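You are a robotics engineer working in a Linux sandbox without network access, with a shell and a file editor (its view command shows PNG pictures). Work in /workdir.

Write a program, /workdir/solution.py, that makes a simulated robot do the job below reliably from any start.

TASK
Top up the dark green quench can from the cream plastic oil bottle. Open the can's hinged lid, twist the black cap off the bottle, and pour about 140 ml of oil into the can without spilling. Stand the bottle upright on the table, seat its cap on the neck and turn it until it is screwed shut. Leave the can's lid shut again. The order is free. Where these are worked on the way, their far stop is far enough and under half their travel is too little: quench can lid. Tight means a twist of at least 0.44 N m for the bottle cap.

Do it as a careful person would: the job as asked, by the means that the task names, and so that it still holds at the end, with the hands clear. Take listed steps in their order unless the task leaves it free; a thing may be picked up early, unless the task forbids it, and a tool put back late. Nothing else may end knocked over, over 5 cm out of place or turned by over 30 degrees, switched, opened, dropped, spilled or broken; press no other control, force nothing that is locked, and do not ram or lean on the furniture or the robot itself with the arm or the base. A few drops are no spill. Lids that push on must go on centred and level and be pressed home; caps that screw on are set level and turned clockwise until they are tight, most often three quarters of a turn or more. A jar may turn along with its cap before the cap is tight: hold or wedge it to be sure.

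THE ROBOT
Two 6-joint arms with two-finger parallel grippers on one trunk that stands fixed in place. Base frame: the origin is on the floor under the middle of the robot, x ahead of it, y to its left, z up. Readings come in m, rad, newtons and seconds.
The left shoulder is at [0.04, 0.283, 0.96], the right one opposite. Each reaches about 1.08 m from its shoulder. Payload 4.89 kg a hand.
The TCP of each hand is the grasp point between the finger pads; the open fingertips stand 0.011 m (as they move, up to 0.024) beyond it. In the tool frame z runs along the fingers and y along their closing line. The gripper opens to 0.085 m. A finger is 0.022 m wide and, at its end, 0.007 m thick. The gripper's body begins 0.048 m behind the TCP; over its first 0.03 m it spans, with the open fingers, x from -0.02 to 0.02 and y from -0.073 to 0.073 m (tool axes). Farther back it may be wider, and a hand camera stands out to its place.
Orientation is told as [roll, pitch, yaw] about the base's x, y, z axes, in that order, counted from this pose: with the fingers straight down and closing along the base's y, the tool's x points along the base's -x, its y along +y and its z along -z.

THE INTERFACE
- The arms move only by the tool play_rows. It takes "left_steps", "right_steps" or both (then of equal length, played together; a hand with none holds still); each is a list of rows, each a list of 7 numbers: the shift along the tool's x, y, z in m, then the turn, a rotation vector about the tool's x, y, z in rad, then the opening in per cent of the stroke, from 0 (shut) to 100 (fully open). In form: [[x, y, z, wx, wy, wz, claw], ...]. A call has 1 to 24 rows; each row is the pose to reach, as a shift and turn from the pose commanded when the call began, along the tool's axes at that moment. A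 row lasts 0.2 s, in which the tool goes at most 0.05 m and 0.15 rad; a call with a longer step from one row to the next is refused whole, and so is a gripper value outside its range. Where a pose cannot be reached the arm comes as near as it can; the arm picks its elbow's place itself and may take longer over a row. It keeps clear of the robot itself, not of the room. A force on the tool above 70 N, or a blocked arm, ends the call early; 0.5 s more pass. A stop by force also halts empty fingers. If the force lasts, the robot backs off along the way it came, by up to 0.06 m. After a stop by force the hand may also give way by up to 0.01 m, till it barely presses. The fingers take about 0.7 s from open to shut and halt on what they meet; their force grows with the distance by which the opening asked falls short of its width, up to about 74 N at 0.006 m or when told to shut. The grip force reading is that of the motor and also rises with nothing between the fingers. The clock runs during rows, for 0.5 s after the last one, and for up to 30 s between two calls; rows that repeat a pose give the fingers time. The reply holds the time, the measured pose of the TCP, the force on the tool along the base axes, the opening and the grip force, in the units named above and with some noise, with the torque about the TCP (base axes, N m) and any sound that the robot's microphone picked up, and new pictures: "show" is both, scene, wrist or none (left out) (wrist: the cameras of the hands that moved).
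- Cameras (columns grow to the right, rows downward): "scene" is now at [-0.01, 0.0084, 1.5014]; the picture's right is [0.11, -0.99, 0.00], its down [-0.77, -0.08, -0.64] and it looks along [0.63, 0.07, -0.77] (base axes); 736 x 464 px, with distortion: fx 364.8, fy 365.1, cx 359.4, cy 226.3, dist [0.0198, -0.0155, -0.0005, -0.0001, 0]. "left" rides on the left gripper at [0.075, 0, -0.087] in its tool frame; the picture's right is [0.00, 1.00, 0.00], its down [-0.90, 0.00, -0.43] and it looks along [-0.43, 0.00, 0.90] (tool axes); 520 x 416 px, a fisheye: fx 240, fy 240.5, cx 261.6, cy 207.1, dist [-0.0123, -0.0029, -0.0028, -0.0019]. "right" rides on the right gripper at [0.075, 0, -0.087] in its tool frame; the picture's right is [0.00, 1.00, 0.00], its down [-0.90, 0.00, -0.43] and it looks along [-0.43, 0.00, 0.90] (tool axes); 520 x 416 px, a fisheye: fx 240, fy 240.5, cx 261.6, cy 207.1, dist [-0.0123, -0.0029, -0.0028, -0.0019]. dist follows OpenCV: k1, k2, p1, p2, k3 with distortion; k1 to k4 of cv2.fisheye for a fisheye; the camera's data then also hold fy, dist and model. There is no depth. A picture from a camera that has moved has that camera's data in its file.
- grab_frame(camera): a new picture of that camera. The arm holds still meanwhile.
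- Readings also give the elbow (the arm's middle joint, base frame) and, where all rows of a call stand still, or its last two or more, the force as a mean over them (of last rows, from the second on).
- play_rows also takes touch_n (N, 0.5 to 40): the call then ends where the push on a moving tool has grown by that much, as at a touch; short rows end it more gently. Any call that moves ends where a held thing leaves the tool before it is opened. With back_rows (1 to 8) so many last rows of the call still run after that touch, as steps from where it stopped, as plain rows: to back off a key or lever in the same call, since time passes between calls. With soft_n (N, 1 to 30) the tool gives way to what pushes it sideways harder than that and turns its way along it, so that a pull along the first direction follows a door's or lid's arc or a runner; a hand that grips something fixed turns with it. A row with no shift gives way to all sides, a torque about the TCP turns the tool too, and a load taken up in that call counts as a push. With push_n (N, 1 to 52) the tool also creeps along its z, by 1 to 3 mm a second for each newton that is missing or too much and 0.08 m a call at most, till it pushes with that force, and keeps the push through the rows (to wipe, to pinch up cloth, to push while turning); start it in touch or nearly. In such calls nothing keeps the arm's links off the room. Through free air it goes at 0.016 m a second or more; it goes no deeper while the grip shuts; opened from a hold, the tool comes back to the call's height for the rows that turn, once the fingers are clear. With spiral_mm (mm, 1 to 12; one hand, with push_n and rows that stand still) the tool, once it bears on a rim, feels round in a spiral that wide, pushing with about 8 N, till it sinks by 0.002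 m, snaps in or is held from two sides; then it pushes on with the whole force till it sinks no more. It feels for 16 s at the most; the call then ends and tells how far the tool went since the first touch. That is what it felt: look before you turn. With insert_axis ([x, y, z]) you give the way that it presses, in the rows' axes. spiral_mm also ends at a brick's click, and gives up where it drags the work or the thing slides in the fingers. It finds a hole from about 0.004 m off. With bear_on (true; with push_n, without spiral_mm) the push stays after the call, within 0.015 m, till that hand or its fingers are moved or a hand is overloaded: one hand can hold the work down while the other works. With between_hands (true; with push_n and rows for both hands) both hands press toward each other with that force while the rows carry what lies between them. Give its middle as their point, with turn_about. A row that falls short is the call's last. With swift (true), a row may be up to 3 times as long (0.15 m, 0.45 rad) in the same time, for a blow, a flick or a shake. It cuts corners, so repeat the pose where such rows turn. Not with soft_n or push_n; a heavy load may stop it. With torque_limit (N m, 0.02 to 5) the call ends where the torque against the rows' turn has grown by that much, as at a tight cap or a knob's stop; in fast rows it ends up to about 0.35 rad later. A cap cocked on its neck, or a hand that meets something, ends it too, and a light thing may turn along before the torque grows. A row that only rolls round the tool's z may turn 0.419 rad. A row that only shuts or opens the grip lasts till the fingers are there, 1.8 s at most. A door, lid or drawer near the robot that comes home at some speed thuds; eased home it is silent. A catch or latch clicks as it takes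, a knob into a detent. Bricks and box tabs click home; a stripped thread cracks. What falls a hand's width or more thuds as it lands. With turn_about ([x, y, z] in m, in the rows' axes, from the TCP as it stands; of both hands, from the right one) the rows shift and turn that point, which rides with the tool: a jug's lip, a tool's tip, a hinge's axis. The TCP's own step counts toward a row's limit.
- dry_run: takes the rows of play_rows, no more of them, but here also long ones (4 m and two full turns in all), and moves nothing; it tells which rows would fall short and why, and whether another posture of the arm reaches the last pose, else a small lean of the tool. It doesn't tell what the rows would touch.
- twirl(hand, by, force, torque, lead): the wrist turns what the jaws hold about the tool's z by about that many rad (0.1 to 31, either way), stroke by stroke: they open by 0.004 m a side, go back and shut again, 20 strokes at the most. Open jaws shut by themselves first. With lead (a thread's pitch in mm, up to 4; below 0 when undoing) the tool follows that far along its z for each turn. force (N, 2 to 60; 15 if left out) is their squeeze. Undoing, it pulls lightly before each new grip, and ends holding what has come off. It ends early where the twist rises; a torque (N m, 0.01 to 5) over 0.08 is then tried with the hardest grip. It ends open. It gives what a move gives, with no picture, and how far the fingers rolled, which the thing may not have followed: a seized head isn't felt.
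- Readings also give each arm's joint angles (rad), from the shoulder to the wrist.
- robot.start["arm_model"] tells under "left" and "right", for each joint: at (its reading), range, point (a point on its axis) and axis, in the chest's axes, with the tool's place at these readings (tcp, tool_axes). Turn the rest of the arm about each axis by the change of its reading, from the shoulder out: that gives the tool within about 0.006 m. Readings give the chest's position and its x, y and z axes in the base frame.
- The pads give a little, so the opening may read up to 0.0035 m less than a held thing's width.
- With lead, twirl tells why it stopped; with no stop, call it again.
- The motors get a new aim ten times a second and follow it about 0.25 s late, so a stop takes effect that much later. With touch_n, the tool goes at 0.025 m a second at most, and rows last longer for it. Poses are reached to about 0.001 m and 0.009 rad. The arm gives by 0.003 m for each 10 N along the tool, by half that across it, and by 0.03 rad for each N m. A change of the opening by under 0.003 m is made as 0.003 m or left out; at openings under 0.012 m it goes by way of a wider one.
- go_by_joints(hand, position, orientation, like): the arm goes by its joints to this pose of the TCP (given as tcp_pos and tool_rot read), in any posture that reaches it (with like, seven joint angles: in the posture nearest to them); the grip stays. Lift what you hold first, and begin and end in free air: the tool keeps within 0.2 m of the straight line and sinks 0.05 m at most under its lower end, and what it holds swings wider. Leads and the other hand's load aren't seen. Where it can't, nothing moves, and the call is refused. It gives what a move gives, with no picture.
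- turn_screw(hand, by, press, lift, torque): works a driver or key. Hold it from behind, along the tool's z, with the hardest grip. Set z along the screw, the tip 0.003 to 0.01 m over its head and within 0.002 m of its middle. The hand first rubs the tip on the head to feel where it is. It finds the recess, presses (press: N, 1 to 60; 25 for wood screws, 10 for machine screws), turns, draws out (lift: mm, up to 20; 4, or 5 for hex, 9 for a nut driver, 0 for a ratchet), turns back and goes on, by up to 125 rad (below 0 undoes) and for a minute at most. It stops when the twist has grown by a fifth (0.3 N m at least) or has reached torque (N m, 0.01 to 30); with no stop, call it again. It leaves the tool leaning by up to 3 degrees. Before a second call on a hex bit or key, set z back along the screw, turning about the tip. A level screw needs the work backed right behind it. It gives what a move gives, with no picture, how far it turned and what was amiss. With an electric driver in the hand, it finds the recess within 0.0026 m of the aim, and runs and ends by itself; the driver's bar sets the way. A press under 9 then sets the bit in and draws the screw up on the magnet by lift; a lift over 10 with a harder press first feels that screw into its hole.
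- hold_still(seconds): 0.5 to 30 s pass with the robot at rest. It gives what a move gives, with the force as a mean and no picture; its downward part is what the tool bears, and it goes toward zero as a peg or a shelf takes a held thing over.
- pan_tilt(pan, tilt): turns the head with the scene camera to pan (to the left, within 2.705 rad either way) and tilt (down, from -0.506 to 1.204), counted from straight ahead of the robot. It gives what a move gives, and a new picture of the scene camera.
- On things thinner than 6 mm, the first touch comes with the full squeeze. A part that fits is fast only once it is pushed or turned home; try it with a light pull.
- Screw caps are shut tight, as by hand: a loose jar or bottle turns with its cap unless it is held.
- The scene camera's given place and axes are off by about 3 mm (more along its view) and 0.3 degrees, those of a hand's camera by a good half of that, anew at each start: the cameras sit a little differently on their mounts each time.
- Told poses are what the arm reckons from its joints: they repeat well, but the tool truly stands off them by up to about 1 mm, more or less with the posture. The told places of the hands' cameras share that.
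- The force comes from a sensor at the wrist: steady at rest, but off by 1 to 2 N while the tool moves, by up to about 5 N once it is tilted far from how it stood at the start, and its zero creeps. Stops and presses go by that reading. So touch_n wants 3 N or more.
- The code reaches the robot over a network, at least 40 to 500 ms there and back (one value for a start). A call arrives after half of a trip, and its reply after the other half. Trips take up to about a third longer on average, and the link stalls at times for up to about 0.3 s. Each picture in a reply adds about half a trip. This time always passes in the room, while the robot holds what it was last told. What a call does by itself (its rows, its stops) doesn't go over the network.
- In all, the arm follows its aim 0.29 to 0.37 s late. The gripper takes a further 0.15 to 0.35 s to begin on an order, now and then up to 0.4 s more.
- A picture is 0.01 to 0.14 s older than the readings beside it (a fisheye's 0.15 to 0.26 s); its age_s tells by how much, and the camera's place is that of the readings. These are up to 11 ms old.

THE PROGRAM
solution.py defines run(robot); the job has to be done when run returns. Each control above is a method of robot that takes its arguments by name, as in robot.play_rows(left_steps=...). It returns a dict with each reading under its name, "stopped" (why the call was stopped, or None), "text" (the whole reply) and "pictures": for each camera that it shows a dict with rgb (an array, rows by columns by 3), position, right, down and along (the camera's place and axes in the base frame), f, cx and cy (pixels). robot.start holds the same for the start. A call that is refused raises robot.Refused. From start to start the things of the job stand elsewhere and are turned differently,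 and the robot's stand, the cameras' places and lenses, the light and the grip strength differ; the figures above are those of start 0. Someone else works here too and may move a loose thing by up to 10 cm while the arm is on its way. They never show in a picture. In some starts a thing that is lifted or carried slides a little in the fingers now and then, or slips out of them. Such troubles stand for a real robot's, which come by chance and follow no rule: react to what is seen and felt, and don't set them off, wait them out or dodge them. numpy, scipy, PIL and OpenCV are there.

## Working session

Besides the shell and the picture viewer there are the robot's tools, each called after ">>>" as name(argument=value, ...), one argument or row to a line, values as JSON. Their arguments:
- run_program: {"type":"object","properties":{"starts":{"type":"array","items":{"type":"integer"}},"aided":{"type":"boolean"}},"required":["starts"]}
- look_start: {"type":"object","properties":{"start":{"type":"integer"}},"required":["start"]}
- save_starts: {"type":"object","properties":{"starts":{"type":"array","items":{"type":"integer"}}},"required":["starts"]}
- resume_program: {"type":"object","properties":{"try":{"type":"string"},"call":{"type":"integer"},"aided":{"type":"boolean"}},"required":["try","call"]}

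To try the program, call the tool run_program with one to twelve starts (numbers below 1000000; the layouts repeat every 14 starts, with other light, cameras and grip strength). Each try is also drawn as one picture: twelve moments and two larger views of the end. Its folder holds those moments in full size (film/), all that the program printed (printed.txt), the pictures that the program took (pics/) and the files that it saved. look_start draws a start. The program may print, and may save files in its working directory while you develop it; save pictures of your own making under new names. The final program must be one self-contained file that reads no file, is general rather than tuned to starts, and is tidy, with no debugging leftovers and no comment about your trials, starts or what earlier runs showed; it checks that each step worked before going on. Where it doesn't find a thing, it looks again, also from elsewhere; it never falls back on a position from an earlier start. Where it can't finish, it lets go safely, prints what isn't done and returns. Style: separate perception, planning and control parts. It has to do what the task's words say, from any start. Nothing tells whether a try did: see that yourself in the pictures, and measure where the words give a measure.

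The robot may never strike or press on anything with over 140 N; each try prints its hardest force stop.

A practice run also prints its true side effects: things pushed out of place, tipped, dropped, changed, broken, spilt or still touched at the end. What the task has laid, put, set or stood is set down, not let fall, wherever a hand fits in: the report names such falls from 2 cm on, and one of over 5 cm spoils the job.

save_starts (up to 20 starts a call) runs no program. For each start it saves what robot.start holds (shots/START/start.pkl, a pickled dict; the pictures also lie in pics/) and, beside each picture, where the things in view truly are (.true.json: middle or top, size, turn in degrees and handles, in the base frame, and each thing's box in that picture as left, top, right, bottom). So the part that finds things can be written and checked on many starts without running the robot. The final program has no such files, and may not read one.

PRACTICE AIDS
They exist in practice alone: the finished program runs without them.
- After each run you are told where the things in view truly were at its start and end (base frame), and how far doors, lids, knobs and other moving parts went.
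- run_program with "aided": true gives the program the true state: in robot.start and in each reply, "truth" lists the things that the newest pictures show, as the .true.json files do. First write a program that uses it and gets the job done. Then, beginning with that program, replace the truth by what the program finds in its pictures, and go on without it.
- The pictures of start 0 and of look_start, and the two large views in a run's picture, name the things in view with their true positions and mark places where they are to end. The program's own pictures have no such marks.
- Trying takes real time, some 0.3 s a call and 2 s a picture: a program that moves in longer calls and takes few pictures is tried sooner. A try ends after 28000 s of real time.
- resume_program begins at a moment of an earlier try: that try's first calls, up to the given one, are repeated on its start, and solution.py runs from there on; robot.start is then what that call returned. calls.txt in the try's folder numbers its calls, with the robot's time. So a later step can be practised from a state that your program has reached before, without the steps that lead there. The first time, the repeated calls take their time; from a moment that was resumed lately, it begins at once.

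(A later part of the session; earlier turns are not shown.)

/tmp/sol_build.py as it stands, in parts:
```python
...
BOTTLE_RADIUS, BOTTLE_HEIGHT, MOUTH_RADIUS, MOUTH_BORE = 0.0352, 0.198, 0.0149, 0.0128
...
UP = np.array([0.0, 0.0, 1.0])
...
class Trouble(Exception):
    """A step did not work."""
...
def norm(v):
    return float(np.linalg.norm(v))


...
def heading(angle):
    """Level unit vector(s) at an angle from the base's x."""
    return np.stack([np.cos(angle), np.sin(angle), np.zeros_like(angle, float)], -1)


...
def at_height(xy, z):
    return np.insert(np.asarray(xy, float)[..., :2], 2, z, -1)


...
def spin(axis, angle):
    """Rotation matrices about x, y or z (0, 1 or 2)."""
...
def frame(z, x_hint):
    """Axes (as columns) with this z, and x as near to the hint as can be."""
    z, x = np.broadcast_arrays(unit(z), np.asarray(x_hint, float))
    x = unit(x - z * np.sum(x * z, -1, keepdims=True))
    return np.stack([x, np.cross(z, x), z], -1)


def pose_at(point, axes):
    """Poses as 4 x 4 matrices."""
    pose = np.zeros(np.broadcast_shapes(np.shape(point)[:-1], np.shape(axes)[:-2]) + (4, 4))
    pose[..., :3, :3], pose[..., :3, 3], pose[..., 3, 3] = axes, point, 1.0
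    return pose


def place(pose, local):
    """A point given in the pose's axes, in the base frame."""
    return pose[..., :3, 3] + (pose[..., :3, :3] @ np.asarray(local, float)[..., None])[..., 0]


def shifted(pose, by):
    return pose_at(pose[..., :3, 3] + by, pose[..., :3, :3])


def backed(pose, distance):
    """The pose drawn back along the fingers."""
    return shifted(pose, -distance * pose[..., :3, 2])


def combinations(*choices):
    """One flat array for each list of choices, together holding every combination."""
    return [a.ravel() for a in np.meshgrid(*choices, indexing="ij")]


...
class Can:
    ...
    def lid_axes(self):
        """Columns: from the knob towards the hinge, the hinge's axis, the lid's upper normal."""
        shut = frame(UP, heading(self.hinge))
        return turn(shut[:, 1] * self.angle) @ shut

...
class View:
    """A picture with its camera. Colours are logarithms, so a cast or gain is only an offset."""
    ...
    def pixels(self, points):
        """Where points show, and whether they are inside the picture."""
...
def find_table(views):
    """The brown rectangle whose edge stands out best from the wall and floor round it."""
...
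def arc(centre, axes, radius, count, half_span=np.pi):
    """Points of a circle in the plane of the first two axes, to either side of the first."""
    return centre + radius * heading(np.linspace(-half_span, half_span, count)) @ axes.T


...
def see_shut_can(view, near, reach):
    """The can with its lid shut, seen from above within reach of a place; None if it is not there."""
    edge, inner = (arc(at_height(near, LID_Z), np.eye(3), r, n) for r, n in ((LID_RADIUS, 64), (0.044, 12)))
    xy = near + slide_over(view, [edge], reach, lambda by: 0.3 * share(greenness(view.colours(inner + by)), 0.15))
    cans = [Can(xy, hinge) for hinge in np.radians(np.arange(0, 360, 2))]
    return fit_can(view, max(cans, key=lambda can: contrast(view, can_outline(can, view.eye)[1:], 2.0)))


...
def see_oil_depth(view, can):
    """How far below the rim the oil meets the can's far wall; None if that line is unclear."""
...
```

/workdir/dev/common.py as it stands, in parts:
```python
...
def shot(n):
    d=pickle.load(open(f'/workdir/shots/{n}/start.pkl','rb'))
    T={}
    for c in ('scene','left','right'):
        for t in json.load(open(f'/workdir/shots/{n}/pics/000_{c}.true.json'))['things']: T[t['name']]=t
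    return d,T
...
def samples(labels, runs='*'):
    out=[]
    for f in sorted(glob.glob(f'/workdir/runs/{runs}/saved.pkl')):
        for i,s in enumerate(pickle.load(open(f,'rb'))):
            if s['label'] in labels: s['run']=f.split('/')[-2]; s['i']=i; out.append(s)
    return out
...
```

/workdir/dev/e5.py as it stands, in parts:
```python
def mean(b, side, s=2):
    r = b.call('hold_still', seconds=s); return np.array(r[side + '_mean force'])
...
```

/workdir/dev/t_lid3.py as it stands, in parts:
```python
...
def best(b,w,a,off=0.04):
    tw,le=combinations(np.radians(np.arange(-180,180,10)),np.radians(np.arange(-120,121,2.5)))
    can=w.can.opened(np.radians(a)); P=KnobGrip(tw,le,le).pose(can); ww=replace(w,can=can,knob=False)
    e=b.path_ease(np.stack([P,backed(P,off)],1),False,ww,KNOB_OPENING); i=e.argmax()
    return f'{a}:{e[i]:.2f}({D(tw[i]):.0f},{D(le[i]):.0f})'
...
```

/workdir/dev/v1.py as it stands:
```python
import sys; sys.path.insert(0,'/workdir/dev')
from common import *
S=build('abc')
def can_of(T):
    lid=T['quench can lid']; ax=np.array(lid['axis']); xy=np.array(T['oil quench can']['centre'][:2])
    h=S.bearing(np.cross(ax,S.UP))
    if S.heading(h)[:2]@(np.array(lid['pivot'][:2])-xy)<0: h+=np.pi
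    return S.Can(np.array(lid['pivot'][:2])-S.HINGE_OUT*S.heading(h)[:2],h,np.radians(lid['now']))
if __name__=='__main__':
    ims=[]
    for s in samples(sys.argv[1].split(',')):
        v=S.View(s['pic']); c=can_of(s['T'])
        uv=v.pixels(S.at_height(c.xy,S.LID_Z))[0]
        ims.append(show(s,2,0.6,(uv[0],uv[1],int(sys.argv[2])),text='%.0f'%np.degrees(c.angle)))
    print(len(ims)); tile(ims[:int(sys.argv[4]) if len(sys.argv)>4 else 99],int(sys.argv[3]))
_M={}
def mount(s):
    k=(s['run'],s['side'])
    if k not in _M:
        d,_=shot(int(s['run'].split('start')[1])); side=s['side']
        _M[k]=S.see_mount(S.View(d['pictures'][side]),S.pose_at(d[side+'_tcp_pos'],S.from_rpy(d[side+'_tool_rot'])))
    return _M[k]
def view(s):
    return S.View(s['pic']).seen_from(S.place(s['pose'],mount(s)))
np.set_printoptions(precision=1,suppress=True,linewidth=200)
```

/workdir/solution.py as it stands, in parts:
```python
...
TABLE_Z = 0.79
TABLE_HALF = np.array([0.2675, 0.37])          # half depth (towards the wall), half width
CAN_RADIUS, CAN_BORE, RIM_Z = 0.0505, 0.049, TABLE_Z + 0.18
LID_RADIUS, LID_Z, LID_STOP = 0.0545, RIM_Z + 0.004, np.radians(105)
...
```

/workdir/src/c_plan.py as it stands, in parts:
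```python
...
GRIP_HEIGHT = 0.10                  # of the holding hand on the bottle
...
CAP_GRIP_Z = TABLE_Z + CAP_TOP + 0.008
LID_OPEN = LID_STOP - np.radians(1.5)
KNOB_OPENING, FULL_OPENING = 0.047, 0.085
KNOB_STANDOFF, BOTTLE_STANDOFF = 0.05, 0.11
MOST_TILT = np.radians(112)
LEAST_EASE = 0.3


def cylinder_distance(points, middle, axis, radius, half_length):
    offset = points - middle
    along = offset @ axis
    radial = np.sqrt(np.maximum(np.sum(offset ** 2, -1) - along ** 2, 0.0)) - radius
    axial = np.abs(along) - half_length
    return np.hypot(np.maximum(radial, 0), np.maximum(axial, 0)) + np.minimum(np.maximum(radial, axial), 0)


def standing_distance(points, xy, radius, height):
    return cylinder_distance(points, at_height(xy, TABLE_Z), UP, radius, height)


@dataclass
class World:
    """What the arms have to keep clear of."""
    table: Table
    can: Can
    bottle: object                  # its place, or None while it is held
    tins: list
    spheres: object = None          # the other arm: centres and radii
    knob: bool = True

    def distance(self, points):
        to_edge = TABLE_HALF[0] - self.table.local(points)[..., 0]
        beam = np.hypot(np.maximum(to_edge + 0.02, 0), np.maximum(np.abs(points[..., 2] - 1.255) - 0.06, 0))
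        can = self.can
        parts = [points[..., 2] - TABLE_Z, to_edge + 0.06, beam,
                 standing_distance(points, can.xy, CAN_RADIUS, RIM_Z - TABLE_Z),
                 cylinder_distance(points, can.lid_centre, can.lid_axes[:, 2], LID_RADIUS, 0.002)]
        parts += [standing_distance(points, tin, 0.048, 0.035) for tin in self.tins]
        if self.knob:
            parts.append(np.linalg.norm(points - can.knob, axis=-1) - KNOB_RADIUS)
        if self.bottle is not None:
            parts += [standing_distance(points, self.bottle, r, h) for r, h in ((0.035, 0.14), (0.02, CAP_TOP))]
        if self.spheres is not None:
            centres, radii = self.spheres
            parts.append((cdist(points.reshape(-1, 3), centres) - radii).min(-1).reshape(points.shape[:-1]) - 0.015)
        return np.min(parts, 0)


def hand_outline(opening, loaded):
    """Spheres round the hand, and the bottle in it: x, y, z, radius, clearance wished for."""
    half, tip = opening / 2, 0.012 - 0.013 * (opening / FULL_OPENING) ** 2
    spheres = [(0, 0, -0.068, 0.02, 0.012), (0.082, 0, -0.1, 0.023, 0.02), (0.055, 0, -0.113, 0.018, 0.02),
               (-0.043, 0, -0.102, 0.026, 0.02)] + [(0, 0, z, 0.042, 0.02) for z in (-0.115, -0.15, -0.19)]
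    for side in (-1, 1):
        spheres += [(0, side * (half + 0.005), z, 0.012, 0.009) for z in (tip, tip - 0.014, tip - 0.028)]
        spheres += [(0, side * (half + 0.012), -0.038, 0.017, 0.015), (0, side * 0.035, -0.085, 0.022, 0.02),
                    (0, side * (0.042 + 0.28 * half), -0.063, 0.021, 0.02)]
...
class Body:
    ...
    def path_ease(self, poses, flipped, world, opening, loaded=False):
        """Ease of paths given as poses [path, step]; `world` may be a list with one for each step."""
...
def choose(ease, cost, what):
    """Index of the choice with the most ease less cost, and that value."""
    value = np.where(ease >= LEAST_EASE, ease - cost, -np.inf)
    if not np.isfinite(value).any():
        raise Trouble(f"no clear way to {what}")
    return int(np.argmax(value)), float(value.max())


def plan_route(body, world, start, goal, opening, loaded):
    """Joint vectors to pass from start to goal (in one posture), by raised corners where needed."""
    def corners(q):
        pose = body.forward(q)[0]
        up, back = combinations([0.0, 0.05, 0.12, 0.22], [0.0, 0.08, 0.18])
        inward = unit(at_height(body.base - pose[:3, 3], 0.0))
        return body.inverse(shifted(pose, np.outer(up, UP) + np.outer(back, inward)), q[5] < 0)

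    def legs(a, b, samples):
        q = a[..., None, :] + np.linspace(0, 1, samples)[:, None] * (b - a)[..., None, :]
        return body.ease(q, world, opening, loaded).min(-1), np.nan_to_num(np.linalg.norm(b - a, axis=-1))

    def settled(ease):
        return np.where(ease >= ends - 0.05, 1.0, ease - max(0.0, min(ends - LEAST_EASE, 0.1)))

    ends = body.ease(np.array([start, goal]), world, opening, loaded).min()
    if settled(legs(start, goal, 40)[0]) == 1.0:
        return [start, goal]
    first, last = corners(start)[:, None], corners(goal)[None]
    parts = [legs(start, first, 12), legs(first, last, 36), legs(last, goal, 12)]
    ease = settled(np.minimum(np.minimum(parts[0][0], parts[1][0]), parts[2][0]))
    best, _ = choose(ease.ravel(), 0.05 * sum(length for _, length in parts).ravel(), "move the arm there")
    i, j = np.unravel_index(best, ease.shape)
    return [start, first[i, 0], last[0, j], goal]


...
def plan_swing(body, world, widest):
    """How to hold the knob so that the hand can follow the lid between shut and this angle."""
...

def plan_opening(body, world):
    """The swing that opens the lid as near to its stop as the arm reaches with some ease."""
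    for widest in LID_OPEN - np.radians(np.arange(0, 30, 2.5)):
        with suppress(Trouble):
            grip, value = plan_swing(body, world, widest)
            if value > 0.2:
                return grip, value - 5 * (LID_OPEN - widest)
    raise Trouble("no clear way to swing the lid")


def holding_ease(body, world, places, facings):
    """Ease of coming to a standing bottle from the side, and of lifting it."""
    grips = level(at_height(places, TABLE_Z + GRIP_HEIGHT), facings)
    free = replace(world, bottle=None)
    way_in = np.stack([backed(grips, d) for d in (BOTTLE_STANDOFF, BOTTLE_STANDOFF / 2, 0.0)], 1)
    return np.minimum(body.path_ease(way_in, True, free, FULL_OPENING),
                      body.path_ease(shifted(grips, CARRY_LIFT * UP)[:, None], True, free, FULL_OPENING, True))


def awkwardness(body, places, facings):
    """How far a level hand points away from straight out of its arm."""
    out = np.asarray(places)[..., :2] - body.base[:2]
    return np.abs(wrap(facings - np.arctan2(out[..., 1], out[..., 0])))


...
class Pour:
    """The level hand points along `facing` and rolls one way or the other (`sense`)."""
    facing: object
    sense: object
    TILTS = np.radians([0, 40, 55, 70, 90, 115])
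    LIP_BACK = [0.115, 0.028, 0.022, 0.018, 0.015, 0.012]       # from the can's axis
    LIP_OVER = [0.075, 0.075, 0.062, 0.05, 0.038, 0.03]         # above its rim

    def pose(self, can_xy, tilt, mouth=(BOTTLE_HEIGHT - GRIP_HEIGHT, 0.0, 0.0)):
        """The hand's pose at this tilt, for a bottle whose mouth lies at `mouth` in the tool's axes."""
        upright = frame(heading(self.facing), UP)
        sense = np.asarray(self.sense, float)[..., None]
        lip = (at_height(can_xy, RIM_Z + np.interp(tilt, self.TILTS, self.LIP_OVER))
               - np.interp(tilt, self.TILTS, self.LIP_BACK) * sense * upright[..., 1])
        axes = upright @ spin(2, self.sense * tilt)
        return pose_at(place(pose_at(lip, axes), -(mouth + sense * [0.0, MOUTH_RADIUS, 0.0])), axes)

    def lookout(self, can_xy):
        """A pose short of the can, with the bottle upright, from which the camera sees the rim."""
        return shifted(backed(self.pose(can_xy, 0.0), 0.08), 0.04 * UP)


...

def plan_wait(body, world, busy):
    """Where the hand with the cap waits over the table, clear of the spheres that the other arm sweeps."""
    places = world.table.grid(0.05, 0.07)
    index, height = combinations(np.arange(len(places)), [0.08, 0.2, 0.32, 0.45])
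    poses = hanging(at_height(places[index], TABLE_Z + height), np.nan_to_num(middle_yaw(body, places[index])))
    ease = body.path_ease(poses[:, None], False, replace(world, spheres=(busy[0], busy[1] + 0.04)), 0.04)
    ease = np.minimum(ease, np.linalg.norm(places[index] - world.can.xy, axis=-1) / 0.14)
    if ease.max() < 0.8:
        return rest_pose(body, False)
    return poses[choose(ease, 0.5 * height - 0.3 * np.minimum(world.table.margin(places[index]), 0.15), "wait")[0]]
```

View /tmp/m.png

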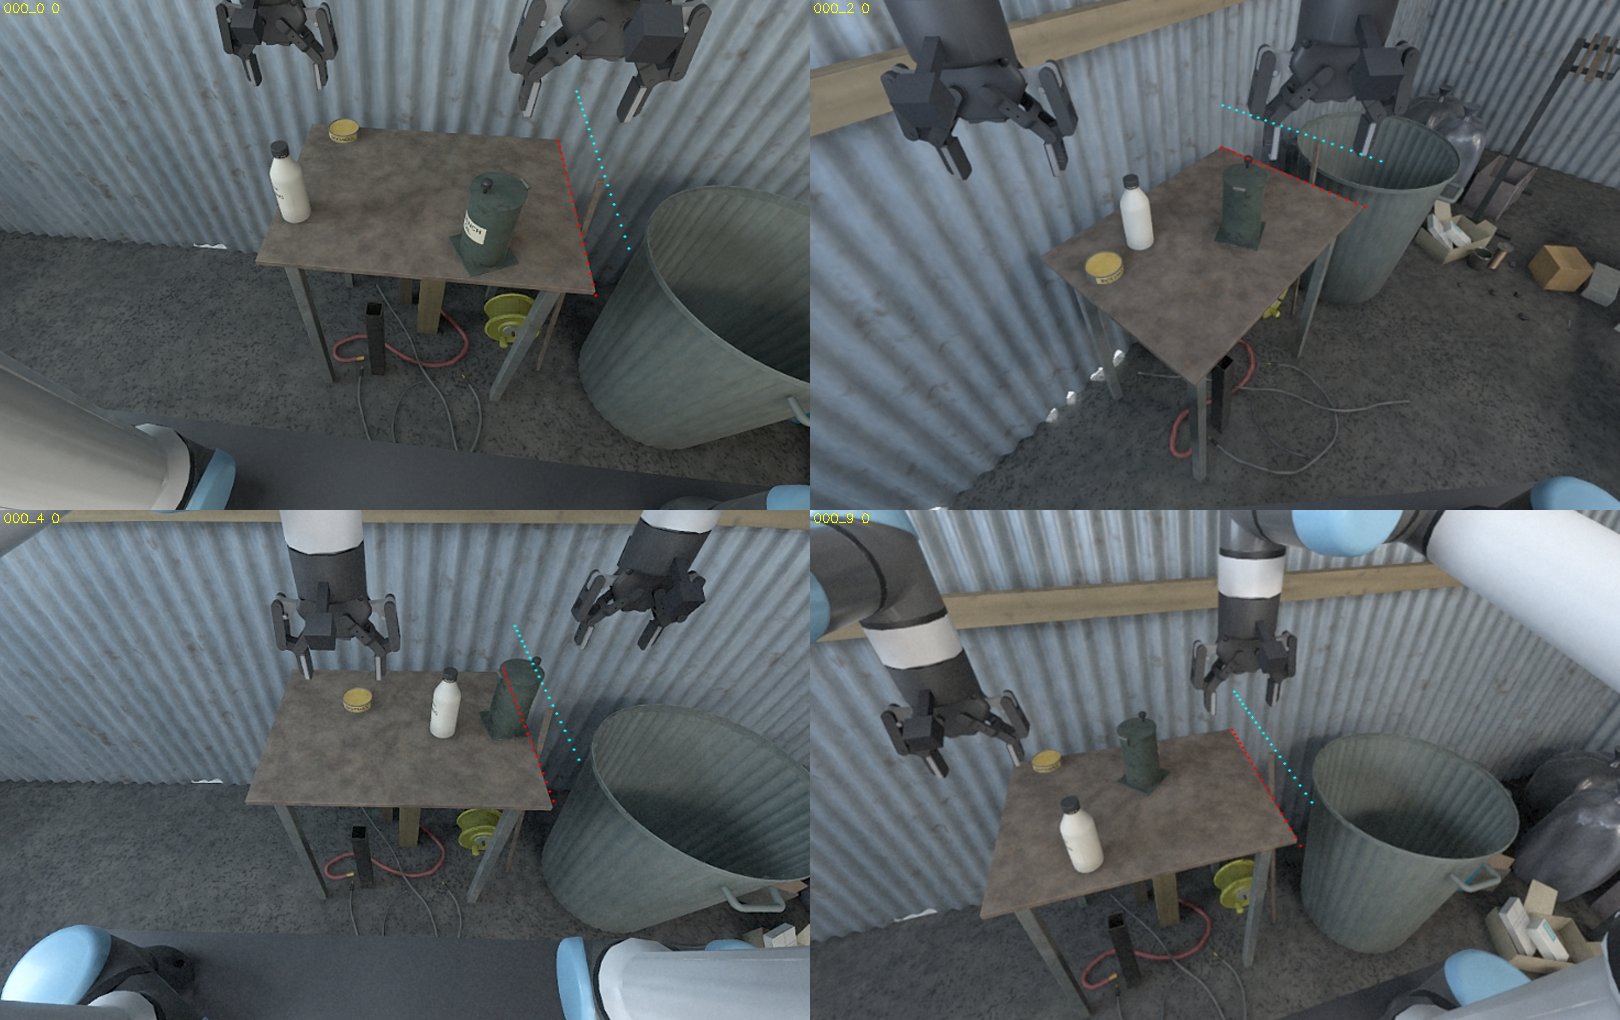

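```bash
cd /workdir && cat dev/t_plan.py && python - <<'EOF'
s=open('src/c_plan.py').read()
old=s[s.index("    def distance(self, points):"):s.index("        parts += [standing_distance(points, tin")]
s=s.replace(old,'''    def distance(self, points):
        local, height = self.table.local(points), points[..., 2] - TABLE_Z
        to_back, to_right = TABLE_HALF[0] - local[..., 0], TABLE_HALF[1] + local[..., 1]
        beam = np.hypot(np.maximum(to_back + 0.02, 0), np.maximum(np.abs(height - 0.465) - 0.06, 0))
        leaning = np.hypot(np.maximum(to_right - 0.025, 0), np.maximum(height - 0.16, 0))   # on the right end
        parts, can = [height, to_back + 0.06, beam, leaning], self.can
        if can is not None:
            parts += [standing_distance(points, can.xy, CAN_RADIUS, RIM_Z - TABLE_Z),
                      cylinder_distance(points, can.lid_centre, can.lid_axes[:, 2], LID_RADIUS, LID_HALF)]
''')
s=s.replace("        if self.knob:\n","        if self.knob and can is not None:\n")
s=s.replace('''    table: Table
    can: Can
    bottle: object                  # its place, or None while it is held
    tins: list
''','''    table: Table
    tins: list
    can: Can = None
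    bottle: object = None           # its place, or None while it is carried
''')
old=s[s.index("def plan_opening("):s.index("def holding_ease(")]
s=s.replace(old,'''def plan_opening(body, world):
    """The swing that opens the lid to its stop or, out of reach of that, to where it stays up by itself."""
    plans = []
    for widest, penalty in zip(np.radians([103.5, 95, 92, 89, 86]), (0.0, 0.3, 0.32, 0.38, 0.5)):
        with suppress(Trouble):
            if widest > np.radians(100):
                plan_swing(body, world, LID_STOP + np.radians(0.5))
            grip, value = plan_swing(body, world, widest)
            plans.append((grip, value - penalty))
            if value > 0.5:
                break
    return best_plan(plans, "swing the lid")


''')
s=s.replace('''def plan_route(''','''def best_plan(plans, what):
    """Of plans that end with their value, the best."""
    if not plans:
        raise Trouble(f"no clear way to {what}")
    return max(plans, key=lambda plan: plan[-1])


def plan_route(''')
s=s.replace("LID_OPEN = LID_STOP - np.radians(1.5)\n","")
s=s.replace("LIP_OVER = [0.075, 0.075,","LIP_OVER = [0.12, 0.085,")
open('src/c_plan.py','w').write(s)
EOF
```

```text
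from common import *
S=build(); globals().update({k:v for k,v in S.__dict__.items() if k[0]!='_'})
np.set_printoptions(precision=3,suppress=True)
D=np.degrees
def world_of(n):
    d,T=shot(n); v=View(d['pictures']['scene']); table,_=find_table([v]); lid=T['quench can lid']
    xy=np.array(T['oil quench can']['centre'][:2]); can=Can(xy,bearing(np.array(lid['pivot'][:2])-lid['handles'][0][:2]))
    return d,World(table,can,np.array(T['quenching oil bottle']['centre'][:2]),spot_tins(v,table))
def tr(f,*a):
    try: return f(*a)
    except Trouble as e: return None
if __name__=='__main__':
  for n in range(14):
    d,w=world_of(n); B={s:Body(s,d) for s in ('left','right')}; t0=time.time()
    for s,b in B.items():
        q=np.array(d[s+'_joint angles']); assert norm(b.forward(q)[0][:3,3]-d[s+'_tcp_pos'])<0.002; assert norm(b.inverse(b.forward(q)[0],False)-q)<1e-6
        y=middle_yaw(b,np.array([.6,0.])); assert abs(b.inverse(hanging([.6,0,1.],y),False)[6])<1e-3, b.inverse(hanging([.6,0,1.],y),False)
    print(n,'can',w.can.xy,round(D(w.can.hinge)),'bottle',w.bottle,'table',w.table.centre,'tins',np.array(w.tins))
    wo=replace(w,can=w.can.opened(LID_OPEN))
    for s,o in (('left','right'),('right','left')):
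        b=B[s]; v=tr(plan_view,b,w,at_height(w.can.xy,LID_Z),0.2); l=tr(plan_opening,b,w); g=tr(plan_grasp,b,wo); be=tr(plan_bench,b,B[o],wo); p=tr(plan_pour,b,wo)
        print('   ',s,'view',v and round(v[1],2),'lid',l and (D([l[0].twist,l[0].lean_shut,l[0].lean_open,l[0].widest]).round(),round(l[1],2)),'grasp',g and (round(D(g[0])),round(g[1],2)),
          'bench',be and (be[0],round(D(be[1])),round(be[2],2)),'pour',p and (round(D(p[0].facing)),int(p[0].sense),round(p[1],2)))
    print('    t',round(time.time()-t0,1))
```

```bash
cd /workdir && sed -i "s/World(table,can,np.array(T\['quenching oil bottle'\]\['centre'\]\[:2\]),spot_tins(v,table))/World(table,spot_tins(v,table),can,np.array(T['quenching oil bottle']['centre'][:2]))/; s/opened(LID_OPEN)/opened(LID_STOP)/" dev/t_plan.py && cd dev && time python t_plan.py
```

```text
0 can [ 0.59  -0.126] -66 bottle [0.659 0.325] table [0.764 0.014] tins [[0.986 0.273]]
    left view 0.97 lid (array([-180.,    0.,  112.,  104.]), 0.51) grasp (-10, 1.0) bench (array([0.596, 0.104]), -30, 0.83) pour (-35, 1, 0.63)
    right view 1.0 lid (array([-180.,    0.,  102.,  104.]), 0.86) grasp (40, 0.98) bench (array([0.659, 0.325]), 40, 0.98) pour (40, 1, 0.66)
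    t 2.7
1 can [ 0.792 -0.245] -80 bottle [0.67  0.146] table [0.82  0.011] tins [[0.998 0.268]]
    left view 0.87 lid None grasp (-25, 1.0) bench (array([0.622, 0.101]), -30, 0.89) pour (-35, 1, 0.64)
    right view 0.98 lid (array([-180.,    0.,  102.,  104.]), 0.86) grasp (45, 1.0) bench (array([0.67 , 0.146]), 40, 1.0) pour (20, 1, 0.66)
    t 1.3
2 can [ 0.804 -0.159] 160 bottle [0.786 0.111] table [ 0.819 -0.088] tins [[0.69  0.194]]
    left view 0.88 lid (array([-180.,  -40.,   63.,  104.]), 0.79) grasp (5, 0.95) bench (array([0.677, 0.025]), -30, 0.86) pour None
    right view 0.97 lid (array([-180.,    0.,  102.,  104.]), 0.86) grasp (10, 0.95) bench (array([0.719, 0.068]), 40, 0.88) pour (30, -1, 0.62)
    t 2.5
3 can [ 0.807 -0.194] 3 bottle [0.709 0.07 ] table [0.71  0.064] tins [[0.817 0.216]]
    left view 0.87 lid (array([-60., -40., -95.,  86.]), -0.35) grasp (-30, 1.0) bench (array([0.662, 0.034]), -30, 0.89) pour (-80, -1, 0.6)
    right view 0.97 lid (array([   0.,    0., -108.,   95.]), 0.43) grasp (20, 0.97) bench (array([0.709, 0.07 ]), 20, 0.97) pour (25, 1, 0.63)
    t 0.4
4 can [ 0.736 -0.295] 101 bottle [ 0.708 -0.113] table [0.724 0.013] tins [[0.819 0.135]]
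    left view 0.87 lid (array([-170.,  -40.,   65.,  104.]), 0.77) grasp (-40, 1.0) bench (array([ 0.711, -0.078]), -40, 0.9) pour None
    right view 1.0 lid (array([-180.,    0.,  102.,  104.]), 0.86) grasp (0, 0.96) bench (array([ 0.678, -0.019]), 20, 0.86) pour None
    t 2.2
5 can [ 0.735 -0.263] -73 bottle [0.519 0.108] table [0.721 0.006] tins [[0.764 0.266]]
    left view 0.87 lid None grasp (-50, 0.65) bench (array([0.555, 0.098]), -30, 0.9) pour (-40, 1, 0.64)
    right view 1.0 lid (array([-180.,    0.,  102.,  104.]), 0.86) grasp (40, 0.98) bench (array([0.519, 0.108]), 40, 0.98) pour (20, 1, 0.66)
    t 1.6
6 can [ 0.891 -0.146] -41 bottle [0.542 0.04 ] table [ 0.756 -0.035] tins [[0.91 0.22]]
    left view 0.81 lid None grasp (-40, 1.0) bench (array([0.542, 0.04 ]), -40, 1.0) pour (-25, 1, 0.62)
    right view 0.96 lid (array([ 40., -40., -85., 104.]), 0.75) grasp (35, 0.98) bench (array([0.542, 0.04 ]), 30, 0.98) pour (25, 1, 0.66)
    t 0.5
7 can [ 0.831 -0.262] 20 bottle [0.701 0.049] table [ 0.81  -0.236] tins [[ 0.812 -0.   ]]
    left view 0.79 lid None grasp (-30, 1.0) bench (array([0.673, 0.033]), -30, 0.9) pour (-45, -1, 0.65)
    right view 0.97 lid (array([-180.,    0.,  108.,   95.]), 0.41) grasp (35, 1.0) bench (array([0.701, 0.049]), 40, 0.99) pour (5, -1, 0.62)
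    t 0.4
8 can [ 0.579 -0.277] -92 bottle [ 0.543 -0.001] table [ 0.716 -0.034] tins [[0.95  0.206]]
    left view 0.96 lid (array([ 40., -20., -92.,  92.]), 0.28) grasp (-40, 1.0) bench (array([ 0.543, -0.001]), -40, 1.0) pour (-45, 1, 0.64)
    right view 1.0 lid (array([-180.,    0.,  102.,  104.]), 0.86) grasp (30, 0.78) bench (array([0.549, 0.028]), 30, 0.89) pour (25, 1, 0.65)
    t 3.1
9 can [ 0.852 -0.067] 135 bottle [0.584 0.104] table [ 0.755 -0.04 ] tins [[0.983 0.216]]
    left view 0.9 lid (array([-180.,  -40.,   63.,  104.]), 0.79) grasp (-30, 1.0) bench (array([0.584, 0.104]), -30, 1.0) pour None
    right view 0.96 lid (array([-170.,  -20.,   53.,  104.]), 0.79) grasp (45, 1.0) bench (array([0.584, 0.104]), 50, 0.99) pour (20, -1, 0.65)
    t 1.9
10 can [ 0.875 -0.238] 164 bottle [ 0.536 -0.051] table [0.715 0.012] tins [[0.814 0.124]]
    left view 0.79 lid (array([160., -60.,  45., 104.]), 0.48) grasp (-45, 1.0) bench (array([ 0.536, -0.051]), -40, 0.99) pour None
    right view 0.96 lid (array([-180.,  -20.,   82.,  104.]), 0.82) grasp None bench (array([0.548, 0.043]), 30, 0.86) pour None
    t 2.2
11 can [ 0.837 -0.259] -4 bottle [0.724 0.148] table [ 0.821 -0.05 ] tins [[1.051 0.216]]
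    left view 0.79 lid None grasp (-20, 1.0) bench (array([0.624, 0.071]), -30, 0.87) pour (-65, -1, 0.62)
    right view 0.97 lid (array([   0.,    0., -110.,   95.]), 0.33) grasp (40, 1.0) bench (array([0.724, 0.148]), 40, 1.0) pour (20, 1, 0.63)
    t 0.4
12 can [ 0.748 -0.26 ] 94 bottle [0.625 0.066] table [0.808 0.011] tins [[0.915 0.155]]
    left view 0.87 lid (array([-170.,  -40.,   65.,  104.]), 0.77) grasp (-30, 1.0) bench (array([0.625, 0.066]), -30, 1.0) pour None
    right view 0.99 lid (array([-180.,    0.,  102.,  104.]), 0.86) grasp (30, 0.98) bench (array([0.625, 0.066]), 30, 0.98) pour None
    t 1.7
13 can [ 0.571 -0.187] -80 bottle [0.583 0.057] table [0.766 0.012] tins [[0.783 0.268]]
    left view 0.97 lid (array([ 40., -20., -95., 104.]), 0.48) grasp (-35, 1.0) bench (array([0.583, 0.057]), -30, 0.99) pour (-40, 1, 0.64)
    right view 1.0 lid (array([-180.,    0.,  102.,  104.]), 0.86) grasp (20, 0.96) bench (array([0.583, 0.057]), 20, 0.96) pour (35, 1, 0.65)
    t 2.7
real	0m31.164s
user	0m29.473s
sys	0m1.501s
```

```bash
cd /workdir && python - <<'EOF'
s=open('src/c_plan.py').read()
old=s[s.index("        local, height = self.table.local"):s.index("        if can is not None:")]
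s=s.replace(old,'''        height, to_back = points[..., 2] - TABLE_Z, TABLE_HALF[0] - self.table.local(points)[..., 0]
        beam = np.hypot(np.maximum(to_back + 0.02, 0), np.maximum(np.abs(height - 0.465) - 0.06, 0))
        bar = standing_distance(points, self.table.centre + BAR_AT @ self.table.axes, BAR_RADIUS, BAR_HEIGHT)
        parts, can = [height, to_back + 0.06, beam, bar], self.can
''')
s=s.replace("LEAST_EASE = 0.3\n","LEAST_EASE = 0.3\nBAR_AT, BAR_RADIUS, BAR_HEIGHT = np.array([-0.095, -0.365]), 0.04, 0.16     # leans on the table's right end\n")
old=s[s.index("@dataclass\nclass Pour:"):s.index("def plan_wait(")]
s=s.replace(old,'''@dataclass
class Pour:
    """The level hand points along `facing` and rolls one way or the other (`sense`), from a raised start."""
    facing: object
    sense: object
    raised: object
    TILTS = np.radians([0, 40, 55, 70, 90, 115])
    LIP_BACK = [0.115, 0.028, 0.022, 0.018, 0.015, 0.012]       # from the can's axis
    LIP_OVER = [0.085, 0.075, 0.062, 0.05, 0.038, 0.03]         # above its rim

    def pose(self, can_xy, tilt, mouth=(BOTTLE_HEIGHT - GRIP_HEIGHT, 0.0, 0.0)):
        """The hand's pose at this tilt, for a bottle whose mouth lies at `mouth` in the tool's axes."""
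        upright = frame(heading(self.facing), UP)
        sense = np.asarray(self.sense, float)[..., None]
        over = np.interp(tilt, self.TILTS, self.LIP_OVER) + self.raised * max(np.cos(tilt), 0.0) ** 1.5
        lip = (at_height(can_xy, RIM_Z) + np.multiply.outer(over, UP)
               - np.interp(tilt, self.TILTS, self.LIP_BACK) * sense * upright[..., 1])
        axes = upright @ spin(2, self.sense * tilt)
        return pose_at(place(pose_at(lip, axes), -(mouth + sense * [0.0, MOUTH_RADIUS, 0.0])), axes)

    def lookout(self, can_xy):
        """A pose short of the can, with the bottle upright, from which the camera sees the rim."""
        return shifted(backed(self.pose(can_xy, 0.0), 0.08), 0.03 * UP)


def plan_pour(body, world):
    facings, senses, raised = combinations(np.radians(np.arange(-100, 101, 5)), [-1.0, 1.0], [0.0, 0.05, 0.1])
    ways, xy = Pour(facings, senses, raised), world.can.xy
    path = np.stack([ways.lookout(xy)] + [ways.pose(xy, t) for t in np.linspace(0, MOST_TILT, 12)], 1)
    across = np.cos(facings - senses * np.pi / 2 - world.can.hinge)
    cost = 0.1 * awkwardness(body, path[:, -1, :3, 3], facings) + 0.05 * (1 - across) + raised
    best, value = choose(body.path_ease(path, True, replace(world, bottle=None), 0.07, True), cost, "pour")
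    return Pour(facings[best], senses[best], raised[best]), value


''')
open('src/c_plan.py','w').write(s)
s=open('dev/t_plan.py').read()
s=s.replace("int(p[0].sense),","int(p[0].sense),float(p[0].raised),")
open('dev/t_plan.py','w').write(s)
EOF
cd dev && python t_plan.py | sed 's/lid.*pour/pour/' | paste - - - - | cut -c1-30,90-260; python - <<'EOF'
import sys; sys.path.insert(0,'/workdir/dev')
from common import *
from v1 import S
from scipy.optimize import least_squares
obs={0:[(648,245),(660,207),(690,189),(720,185),(760,188),(800,198),(655,280),(690,330),(760,385)],2:[(1297,150),(1310,127),(1375,114),(1430,125),(1458,160),(1440,187),(1400,192)],9:[(1308,775),(1320,748),(1360,734),(1420,740),(1480,768),(1519,820),(1500,858),(1450,862),(1380,845),(1330,810)]}
off={0:(0,0),2:(810,0),9:(810,510)}; V=[]
for n,p in obs.items():
    d,T=shot(n); v=S.View(d['pictures']['scene']); V.append((v,S.find_table([v])[0],(np.array(p)-off[n])/1.1))
def res(x):
    return np.concatenate([np.linalg.norm(v.pixels(S.arc(S.at_height(tb.centre+x[:2]@tb.axes,x[2]),np.eye(3),x[3],2000))[0][None]-p[:,None],axis=-1).min(1) for v,tb,p in V])
r=least_squares(res,[-.15,-.8,.75,.28],diff_step=1e-2); print(r.x*100,r.fun)
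EOF
```

```text
0 can [ 0.59  -0.126] -66 bott   left view 0.97 pour (-35, 1, 0.1, 0.87)	    right view 1.0 pour (40, 1, 0.1, 0.9)	    t 3.3
1 can [ 0.792 -0.245] -80 bott   left view 0.87 pour (-35, 1, 0.1, 0.88)	    right view 0.98 pour (20, 1, 0.1, 0.9)	    t 1.7
2 can [ 0.804 -0.159] 160 bott	    left view 0.88 pour None	    right view 0.97 pour (35, -1, 0.1, 0.85)	    t 3.4
3 can [ 0.807 -0.194] 3 bottle left view 0.87 pour (-40, -1, 0.1, 0.88)	    right view 0.97 pour (25, 1, 0.1, 0.87)	    t 0.7
4 can [ 0.736 -0.295] 101 bott	    left view 0.87 pour None	    right view 1.0 pour (20, -1, 0.1, 0.87)	    t 2.2
5 can [ 0.735 -0.263] -73 bott   left view 0.87 pour (-40, 1, 0.1, 0.88)	    right view 1.0 pour (20, 1, 0.1, 0.9)	    t 1.7
6 can [ 0.891 -0.146] -41 bott   left view 0.81 pour (-25, 1, 0.1, 0.86)	    right view 0.96 pour (25, 1, 0.1, 0.9)	    t 0.5
7 can [ 0.831 -0.262] 20 bottl]	    left view 0.79 pour (-50, -1, 0.1, 0.89)	    right view 0.97 pour (5, -1, 0.1, 0.86)	    t 0.4
8 can [ 0.579 -0.277] -92 bott]]	    left view 0.96 pour (-45, 1, 0.1, 0.88)	    right view 1.0 pour (10, 1, 0.1, 0.87)	    t 4.2
9 can [ 0.852 -0.067] 135 bott	    left view 0.9 pour None	    right view 0.96 pour (20, -1, 0.1, 0.89)	    t 1.9
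10 can [ 0.875 -0.238] 164 bot]	    left view 0.79 pour None	    right view 0.96 pour (35, -1, 0.1, 0.84)	    t 2.5
11 can [ 0.837 -0.259] -4 bott	    left view 0.79 pour (-65, -1, 0.1, 0.86)	    right view 0.97 pour (20, 1, 0.1, 0.87)	    t 0.4
12 can [ 0.748 -0.26 ] 94 bott   left view 0.87 pour None	    right view 0.99 pour (50, -1, 0.1, 0.28)	    t 1.8
13 can [ 0.571 -0.187] -80 bot    left view 0.97 pour (-40, 1, 0.1, 0.88)	    right view 1.0 pour (40, 1, 0.1, 0.86)	    t 4.1
[-11.4 -84.1  73.   30.1] [ 6.   4.9  0.7  1.2  3.5  5.8  0.4  5.1 12.   0.6  5.5  1.   3.6  1.   1.8  0.6  3.8  3.2  1.3  0.9  0.2  3.1  3.5  6.2  3.3  1.7]
```

```bash
cd /workdir && sed -i 's/LIP_OVER = \[0.085, 0.075, 0.062, 0.05, 0.038, 0.03\]  /LIP_OVER = [0.12, 0.1, 0.08, 0.058, 0.04, 0.03]    /; s/\[-1.0, 1.0\], \[0.0, 0.05, 0.1\])/[-1.0, 1.0], np.arange(4) * 0.05)/; s/0.05 \* (1 - across) + raised/0.05 * (1 - across) + 1.5 * raised/' src/c_plan.py && cd dev && python t_plan.py | sed 's/lid.*pour/pour/' | paste - - - - | sed 's/bottle.*left view/ left/' | cut -c1-200
```

```text
0 can [ 0.59  -0.126] -66  left 0.97 pour (-35, 1, 0.05, 0.89)	    right view 1.0 pour (40, 1, 0.05, 0.92)	    t 2.7
1 can [ 0.792 -0.245] -80  left 0.87 pour (-35, 1, 0.05, 0.91)	    right view 0.98 pour (20, 1, 0.05, 0.92)	    t 1.3
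2 can [ 0.804 -0.159] 160  left 0.88 pour None	    right view 0.97 pour (35, -1, 0.05, 0.88)	    t 2.6
3 can [ 0.807 -0.194] 3  left 0.87 pour (-40, -1, 0.05, 0.9)	    right view 0.97 pour (25, 1, 0.05, 0.89)	    t 0.6
4 can [ 0.736 -0.295] 101  left 0.87 pour None	    right view 1.0 pour (20, -1, 0.05, 0.89)	    t 2.1
5 can [ 0.735 -0.263] -73  left 0.87 pour (-40, 1, 0.05, 0.9)	    right view 1.0 pour (20, 1, 0.05, 0.92)	    t 1.8
6 can [ 0.891 -0.146] -41  left 0.81 pour (-25, 1, 0.05, 0.88)	    right view 0.96 pour (25, 1, 0.05, 0.92)	    t 0.6
7 can [ 0.831 -0.262] 20  left 0.79 pour (-50, -1, 0.05, 0.92)	    right view 0.97 pour (5, -1, 0.05, 0.89)	    t 0.4
8 can [ 0.579 -0.277] -92  left 0.96 pour (-45, 1, 0.05, 0.91)	    right view 1.0 pour (10, 1, 0.05, 0.9)	    t 4.3
9 can [ 0.852 -0.067] 135  left 0.9 pour None	    right view 0.96 pour (20, -1, 0.05, 0.92)	    t 1.7
10 can [ 0.875 -0.238] 164  left 0.79 pour None	    right view 0.96 pour (35, -1, 0.05, 0.86)	    t 2.3
11 can [ 0.837 -0.259] -4  left 0.79 pour (-65, -1, 0.05, 0.89)	    right view 0.97 pour (20, 1, 0.05, 0.89)	    t 0.4
12 can [ 0.748 -0.26 ] 94  left 0.87 pour (-35, -1, 0.1, 0.81)	    right view 0.99 pour (-30, -1, 0.1, 0.78)	    t 1.7
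13 can [ 0.571 -0.187] -80  left 0.97 pour (-40, 1, 0.05, 0.9)	    right view 1.0 pour (40, 1, 0.05, 0.89)	    t 3.6
```

```bash
cd /workdir && cat > dev/t_flow.py <<'EOF'
import sys; sys.path.insert(0,'/workdir/dev')
from common import *
from v1 import S, can_of, view
from scipy.optimize import least_squares
np.set_printoptions(precision=2)
def sim(p,T,A):
    V=0; out=[0]
    for i in range(1,len(T)):
        tm=T[i]-min(1.9,T[i]-T[i-1]-.2)
        for t in np.arange(T[i-1],T[i],0.05):
            a=A[i] if t>T[i]-lead else A[i-1]
            V+=0.05*p[1]*max(a-p[0]-V/p[2],0)**1.5
        out.append(V)
    return np.array(out)
for run in sorted({s['run'] for s in samples(['pour'])}):
    c0=samples(['lid_top'],run)[0]; c=S.see_shut_can(view(c0),can_of(c0['T']).xy,0.02)
    ss=samples(['pour'],run)[1:-2]; D=np.array([S.see_oil_depth(view(s),c) for s in ss]); V=(np.median(D[:6])-D)*7636
    T=np.array([s['time'] for s in ss]); A=np.array([s['tilt'] for s in ss]); dt=np.median(np.diff(T)); trip=(dt-2.7)/4.5; lead=0.5+2*trip
    r=least_squares(lambda p:sim(p,T,A)-V,[78,1.,20]); print(run,'dt %.1f'%dt,r.x,np.std(r.fun).round(1),V[-7:].round())
EOF
python dev/t_flow.py
```

```text
Traceback (most recent call last):
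  File "/workdir/dev/t_flow.py", line 18, in <module>
    T=np.array([s['time'] for s in ss]); A=np.array([s['tilt'] for s in ss]); dt=np.median(np.diff(T)); trip=(dt-2.7)/4.5; lead=0.5+2*trip
                                                                                           ~~~~~~~^^^
TypeError: unsupported operand type(s) for -: 'NoneType' and 'NoneType'
```

```bash
cd /workdir && python - <<'EOF'
s=open('dev/t_flow.py').read()
s=s.replace("T=np.array([s['time'] for s in ss]);","T=np.array([float(l.split()[-1]) for l in open(f'/workdir/runs/{run}/printed.txt') if l.startswith('  tilt')])[:len(ss)];")
s=s.replace("    r=least","    if len(T)!=len(ss): print(run,len(T),len(ss)); continue\n    r=least")
open('dev/t_flow.py','w').write(s)
EOF
python dev/t_flow.py; grep -h "  tilt" runs/012_start3/printed.txt | tail -7; sed -n 100,112p runs/012_start3/calls.txt | cut -c1-200
```

```text
011_start1 dt 5.6 [78.24  5.22 19.64] 1.4 [  3.   2.  26.  55.  74. 105. 135.]
012_start0 dt 4.2 [75.31  0.6  17.03] 1.3 [  1.  18.  43.  78. 102. 122. 148.]
012_start2 dt 5.5 [79.84  0.88 17.73] 1.4 [ -1.  17.  47.  83. 106. 129. 153.]
012_start3 dt 5.4 [77.07  0.25 20.57] 1.5 [  2.  19.  37.  63.  83. 103. 133.]
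012_start4 dt 5.2 [78.98  1.1  18.7 ] 1.4 [ -2.   6.  26.  56.  78.  95. 122.]
012_start5 dt 5.6 [77.9   0.54 19.34] 1.6 [ 28.  50.  77.  98. 119. 139. 165.]
012_start6 dt 6.1 [79.99  1.65 17.24] 1.0 [  3.   3.  25.  68. 100. 126. 150.]
012_start7 dt 4.5 [79.5   4.69 18.83] 1.2 [ -1.  11.  45.  79.  94. 114. 143.]
012_start8 dt 5.0 [79.35  0.58 16.45] 1.7 [ 14.  37.  70.  86. 104. 132. 153.]
  tilt 81 rate 0.5 ml 0 -7.34 -7.33 230.1
  tilt 84 rate 3.9 ml 20 -6.86 -6.78 235.4
  tilt 85.5 rate 2.4 ml 34 -6.75 -6.7 240.9
  tilt 87.0 rate 6.3 ml 68 -6.23 -6.1 246.3
  tilt 87.7 rate 2.4 ml 81 -5.72 -5.67 251.7
  tilt 89.2 rate 3.4 ml 99 -5.87 -5.8 257.1
  tilt 90.7 rate 7.2 ml 138 -5.82 -5.67 262.5
100 189.6 s grab_frame
101 192.2 s hold_still
102 193.3 s play_rows
103 194.7 s hold_still
104 195.0 s grab_frame
105 197.6 s hold_still
106 198.7 s play_rows
107 200.1 s hold_still
108 200.4 s grab_frame
109 203.0 s hold_still
110 204.1 s play_rows
111 205.5 s hold_still
112 205.8 s grab_frame/workdir/dev/t_flow.py:12: RuntimeWarning: overflow encountered in scalar power
  V+=0.05*p[1]*max(a-p[0]-V/p[2],0)**1.5
```

```bash
cd /workdir && cat > /tmp/simp.py <<'EOF'
import numpy as np
rng=np.random.default_rng(0)
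def run(c,k,dt,th0):
    V=0;th=59;real=59;t=0;H=[(0,0)];mx=0
    def adv(T,a):
        nonlocal V,t,mx
        for _ in range(int(T/.05)):
            q=c*max(a-th0-V/k,0)**1.5; V+=.05*q; mx=max(mx,q)
        t+=T
    for n in range(80):
        m=V+rng.normal()*1.6; H.append((t,m)); rate=max((H[-1][1]-H[max(len(H)-3,0)][1])/(H[-1][0]-H[max(len(H)-3,0)][0]+1e-9),0)
        missing=140-m
        adv(dt*.55,real)
        if missing-1.5*rate<2: break
        step=2.5 if m<8 else np.clip(0.5*(missing-3*rate)/19,0.15*(rate<1.2),1.5)
        th+=step
        if abs(th-real)>0.3: real=th-0.1
        adv(dt*.45,real)
    adv(.3,real)
    return V,t,mx
for c in (.25,1,5):
    for dt in (1.5,3.5):
        R=np.array([run(c,rng.uniform(14,22),dt,rng.uniform(70,85)) for _ in range(150)])
        print(c,dt,'V %.1f +- %.1f [%.0f %.0f] t %.0f maxq %.0f'%(R[:,0].mean(),R[:,0].std(),R[:,0].min(),R[:,0].max(),R[:,1].mean(),R[:,2].max()))
EOF
python /tmp/simp.py
```

```text
0.25 1.5 V 67.8 +- 69.7 [0 148] t 16 maxq 12
0.25 3.5 V 66.6 +- 73.2 [0 158] t 30 maxq 7
1 1.5 V 70.1 +- 67.4 [0 145] t 14 maxq 19
1 3.5 V 70.7 +- 70.7 [0 148] t 29 maxq 11
5 1.5 V 75.6 +- 68.0 [0 144] t 18 maxq 36
5 3.5 V 67.6 +- 69.5 [0 144] t 33 maxq 27
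```

```bash
cd /workdir && sed -i 's/H=\[(0,0)\]/H=[(-4,0),(-2,0)]/' /tmp/simp.py && python /tmp/simp.py && sed -i 's/missing-1.5\*rate<2/missing-(0.5*dt+1)*rate<1.5/; s/missing-3\*rate/missing-5*rate/' /tmp/simp.py && python /tmp/simp.py
```

```text
0.25 1.5 V 138.5 +- 4.2 [128 148] t 31 maxq 12
0.25 3.5 V 146.9 +- 4.8 [138 158] t 64 maxq 7
1 1.5 V 135.2 +- 3.8 [122 145] t 26 maxq 19
1 3.5 V 141.3 +- 3.3 [133 151] t 55 maxq 11
5 1.5 V 136.7 +- 2.3 [130 143] t 31 maxq 39
5 3.5 V 138.9 +- 2.1 [134 145] t 65 maxq 27
0.25 1.5 V 137.0 +- 3.9 [126 145] t 32 maxq 11
0.25 3.5 V 139.5 +- 4.0 [128 148] t 63 maxq 7
1 1.5 V 135.7 +- 3.0 [128 143] t 30 maxq 18
1 3.5 V 136.6 +- 3.2 [123 144] t 58 maxq 11
5 1.5 V 137.0 +- 2.3 [132 142] t 37 maxq 40
5 3.5 V 137.8 +- 2.3 [131 144] t 70 maxq 28
```

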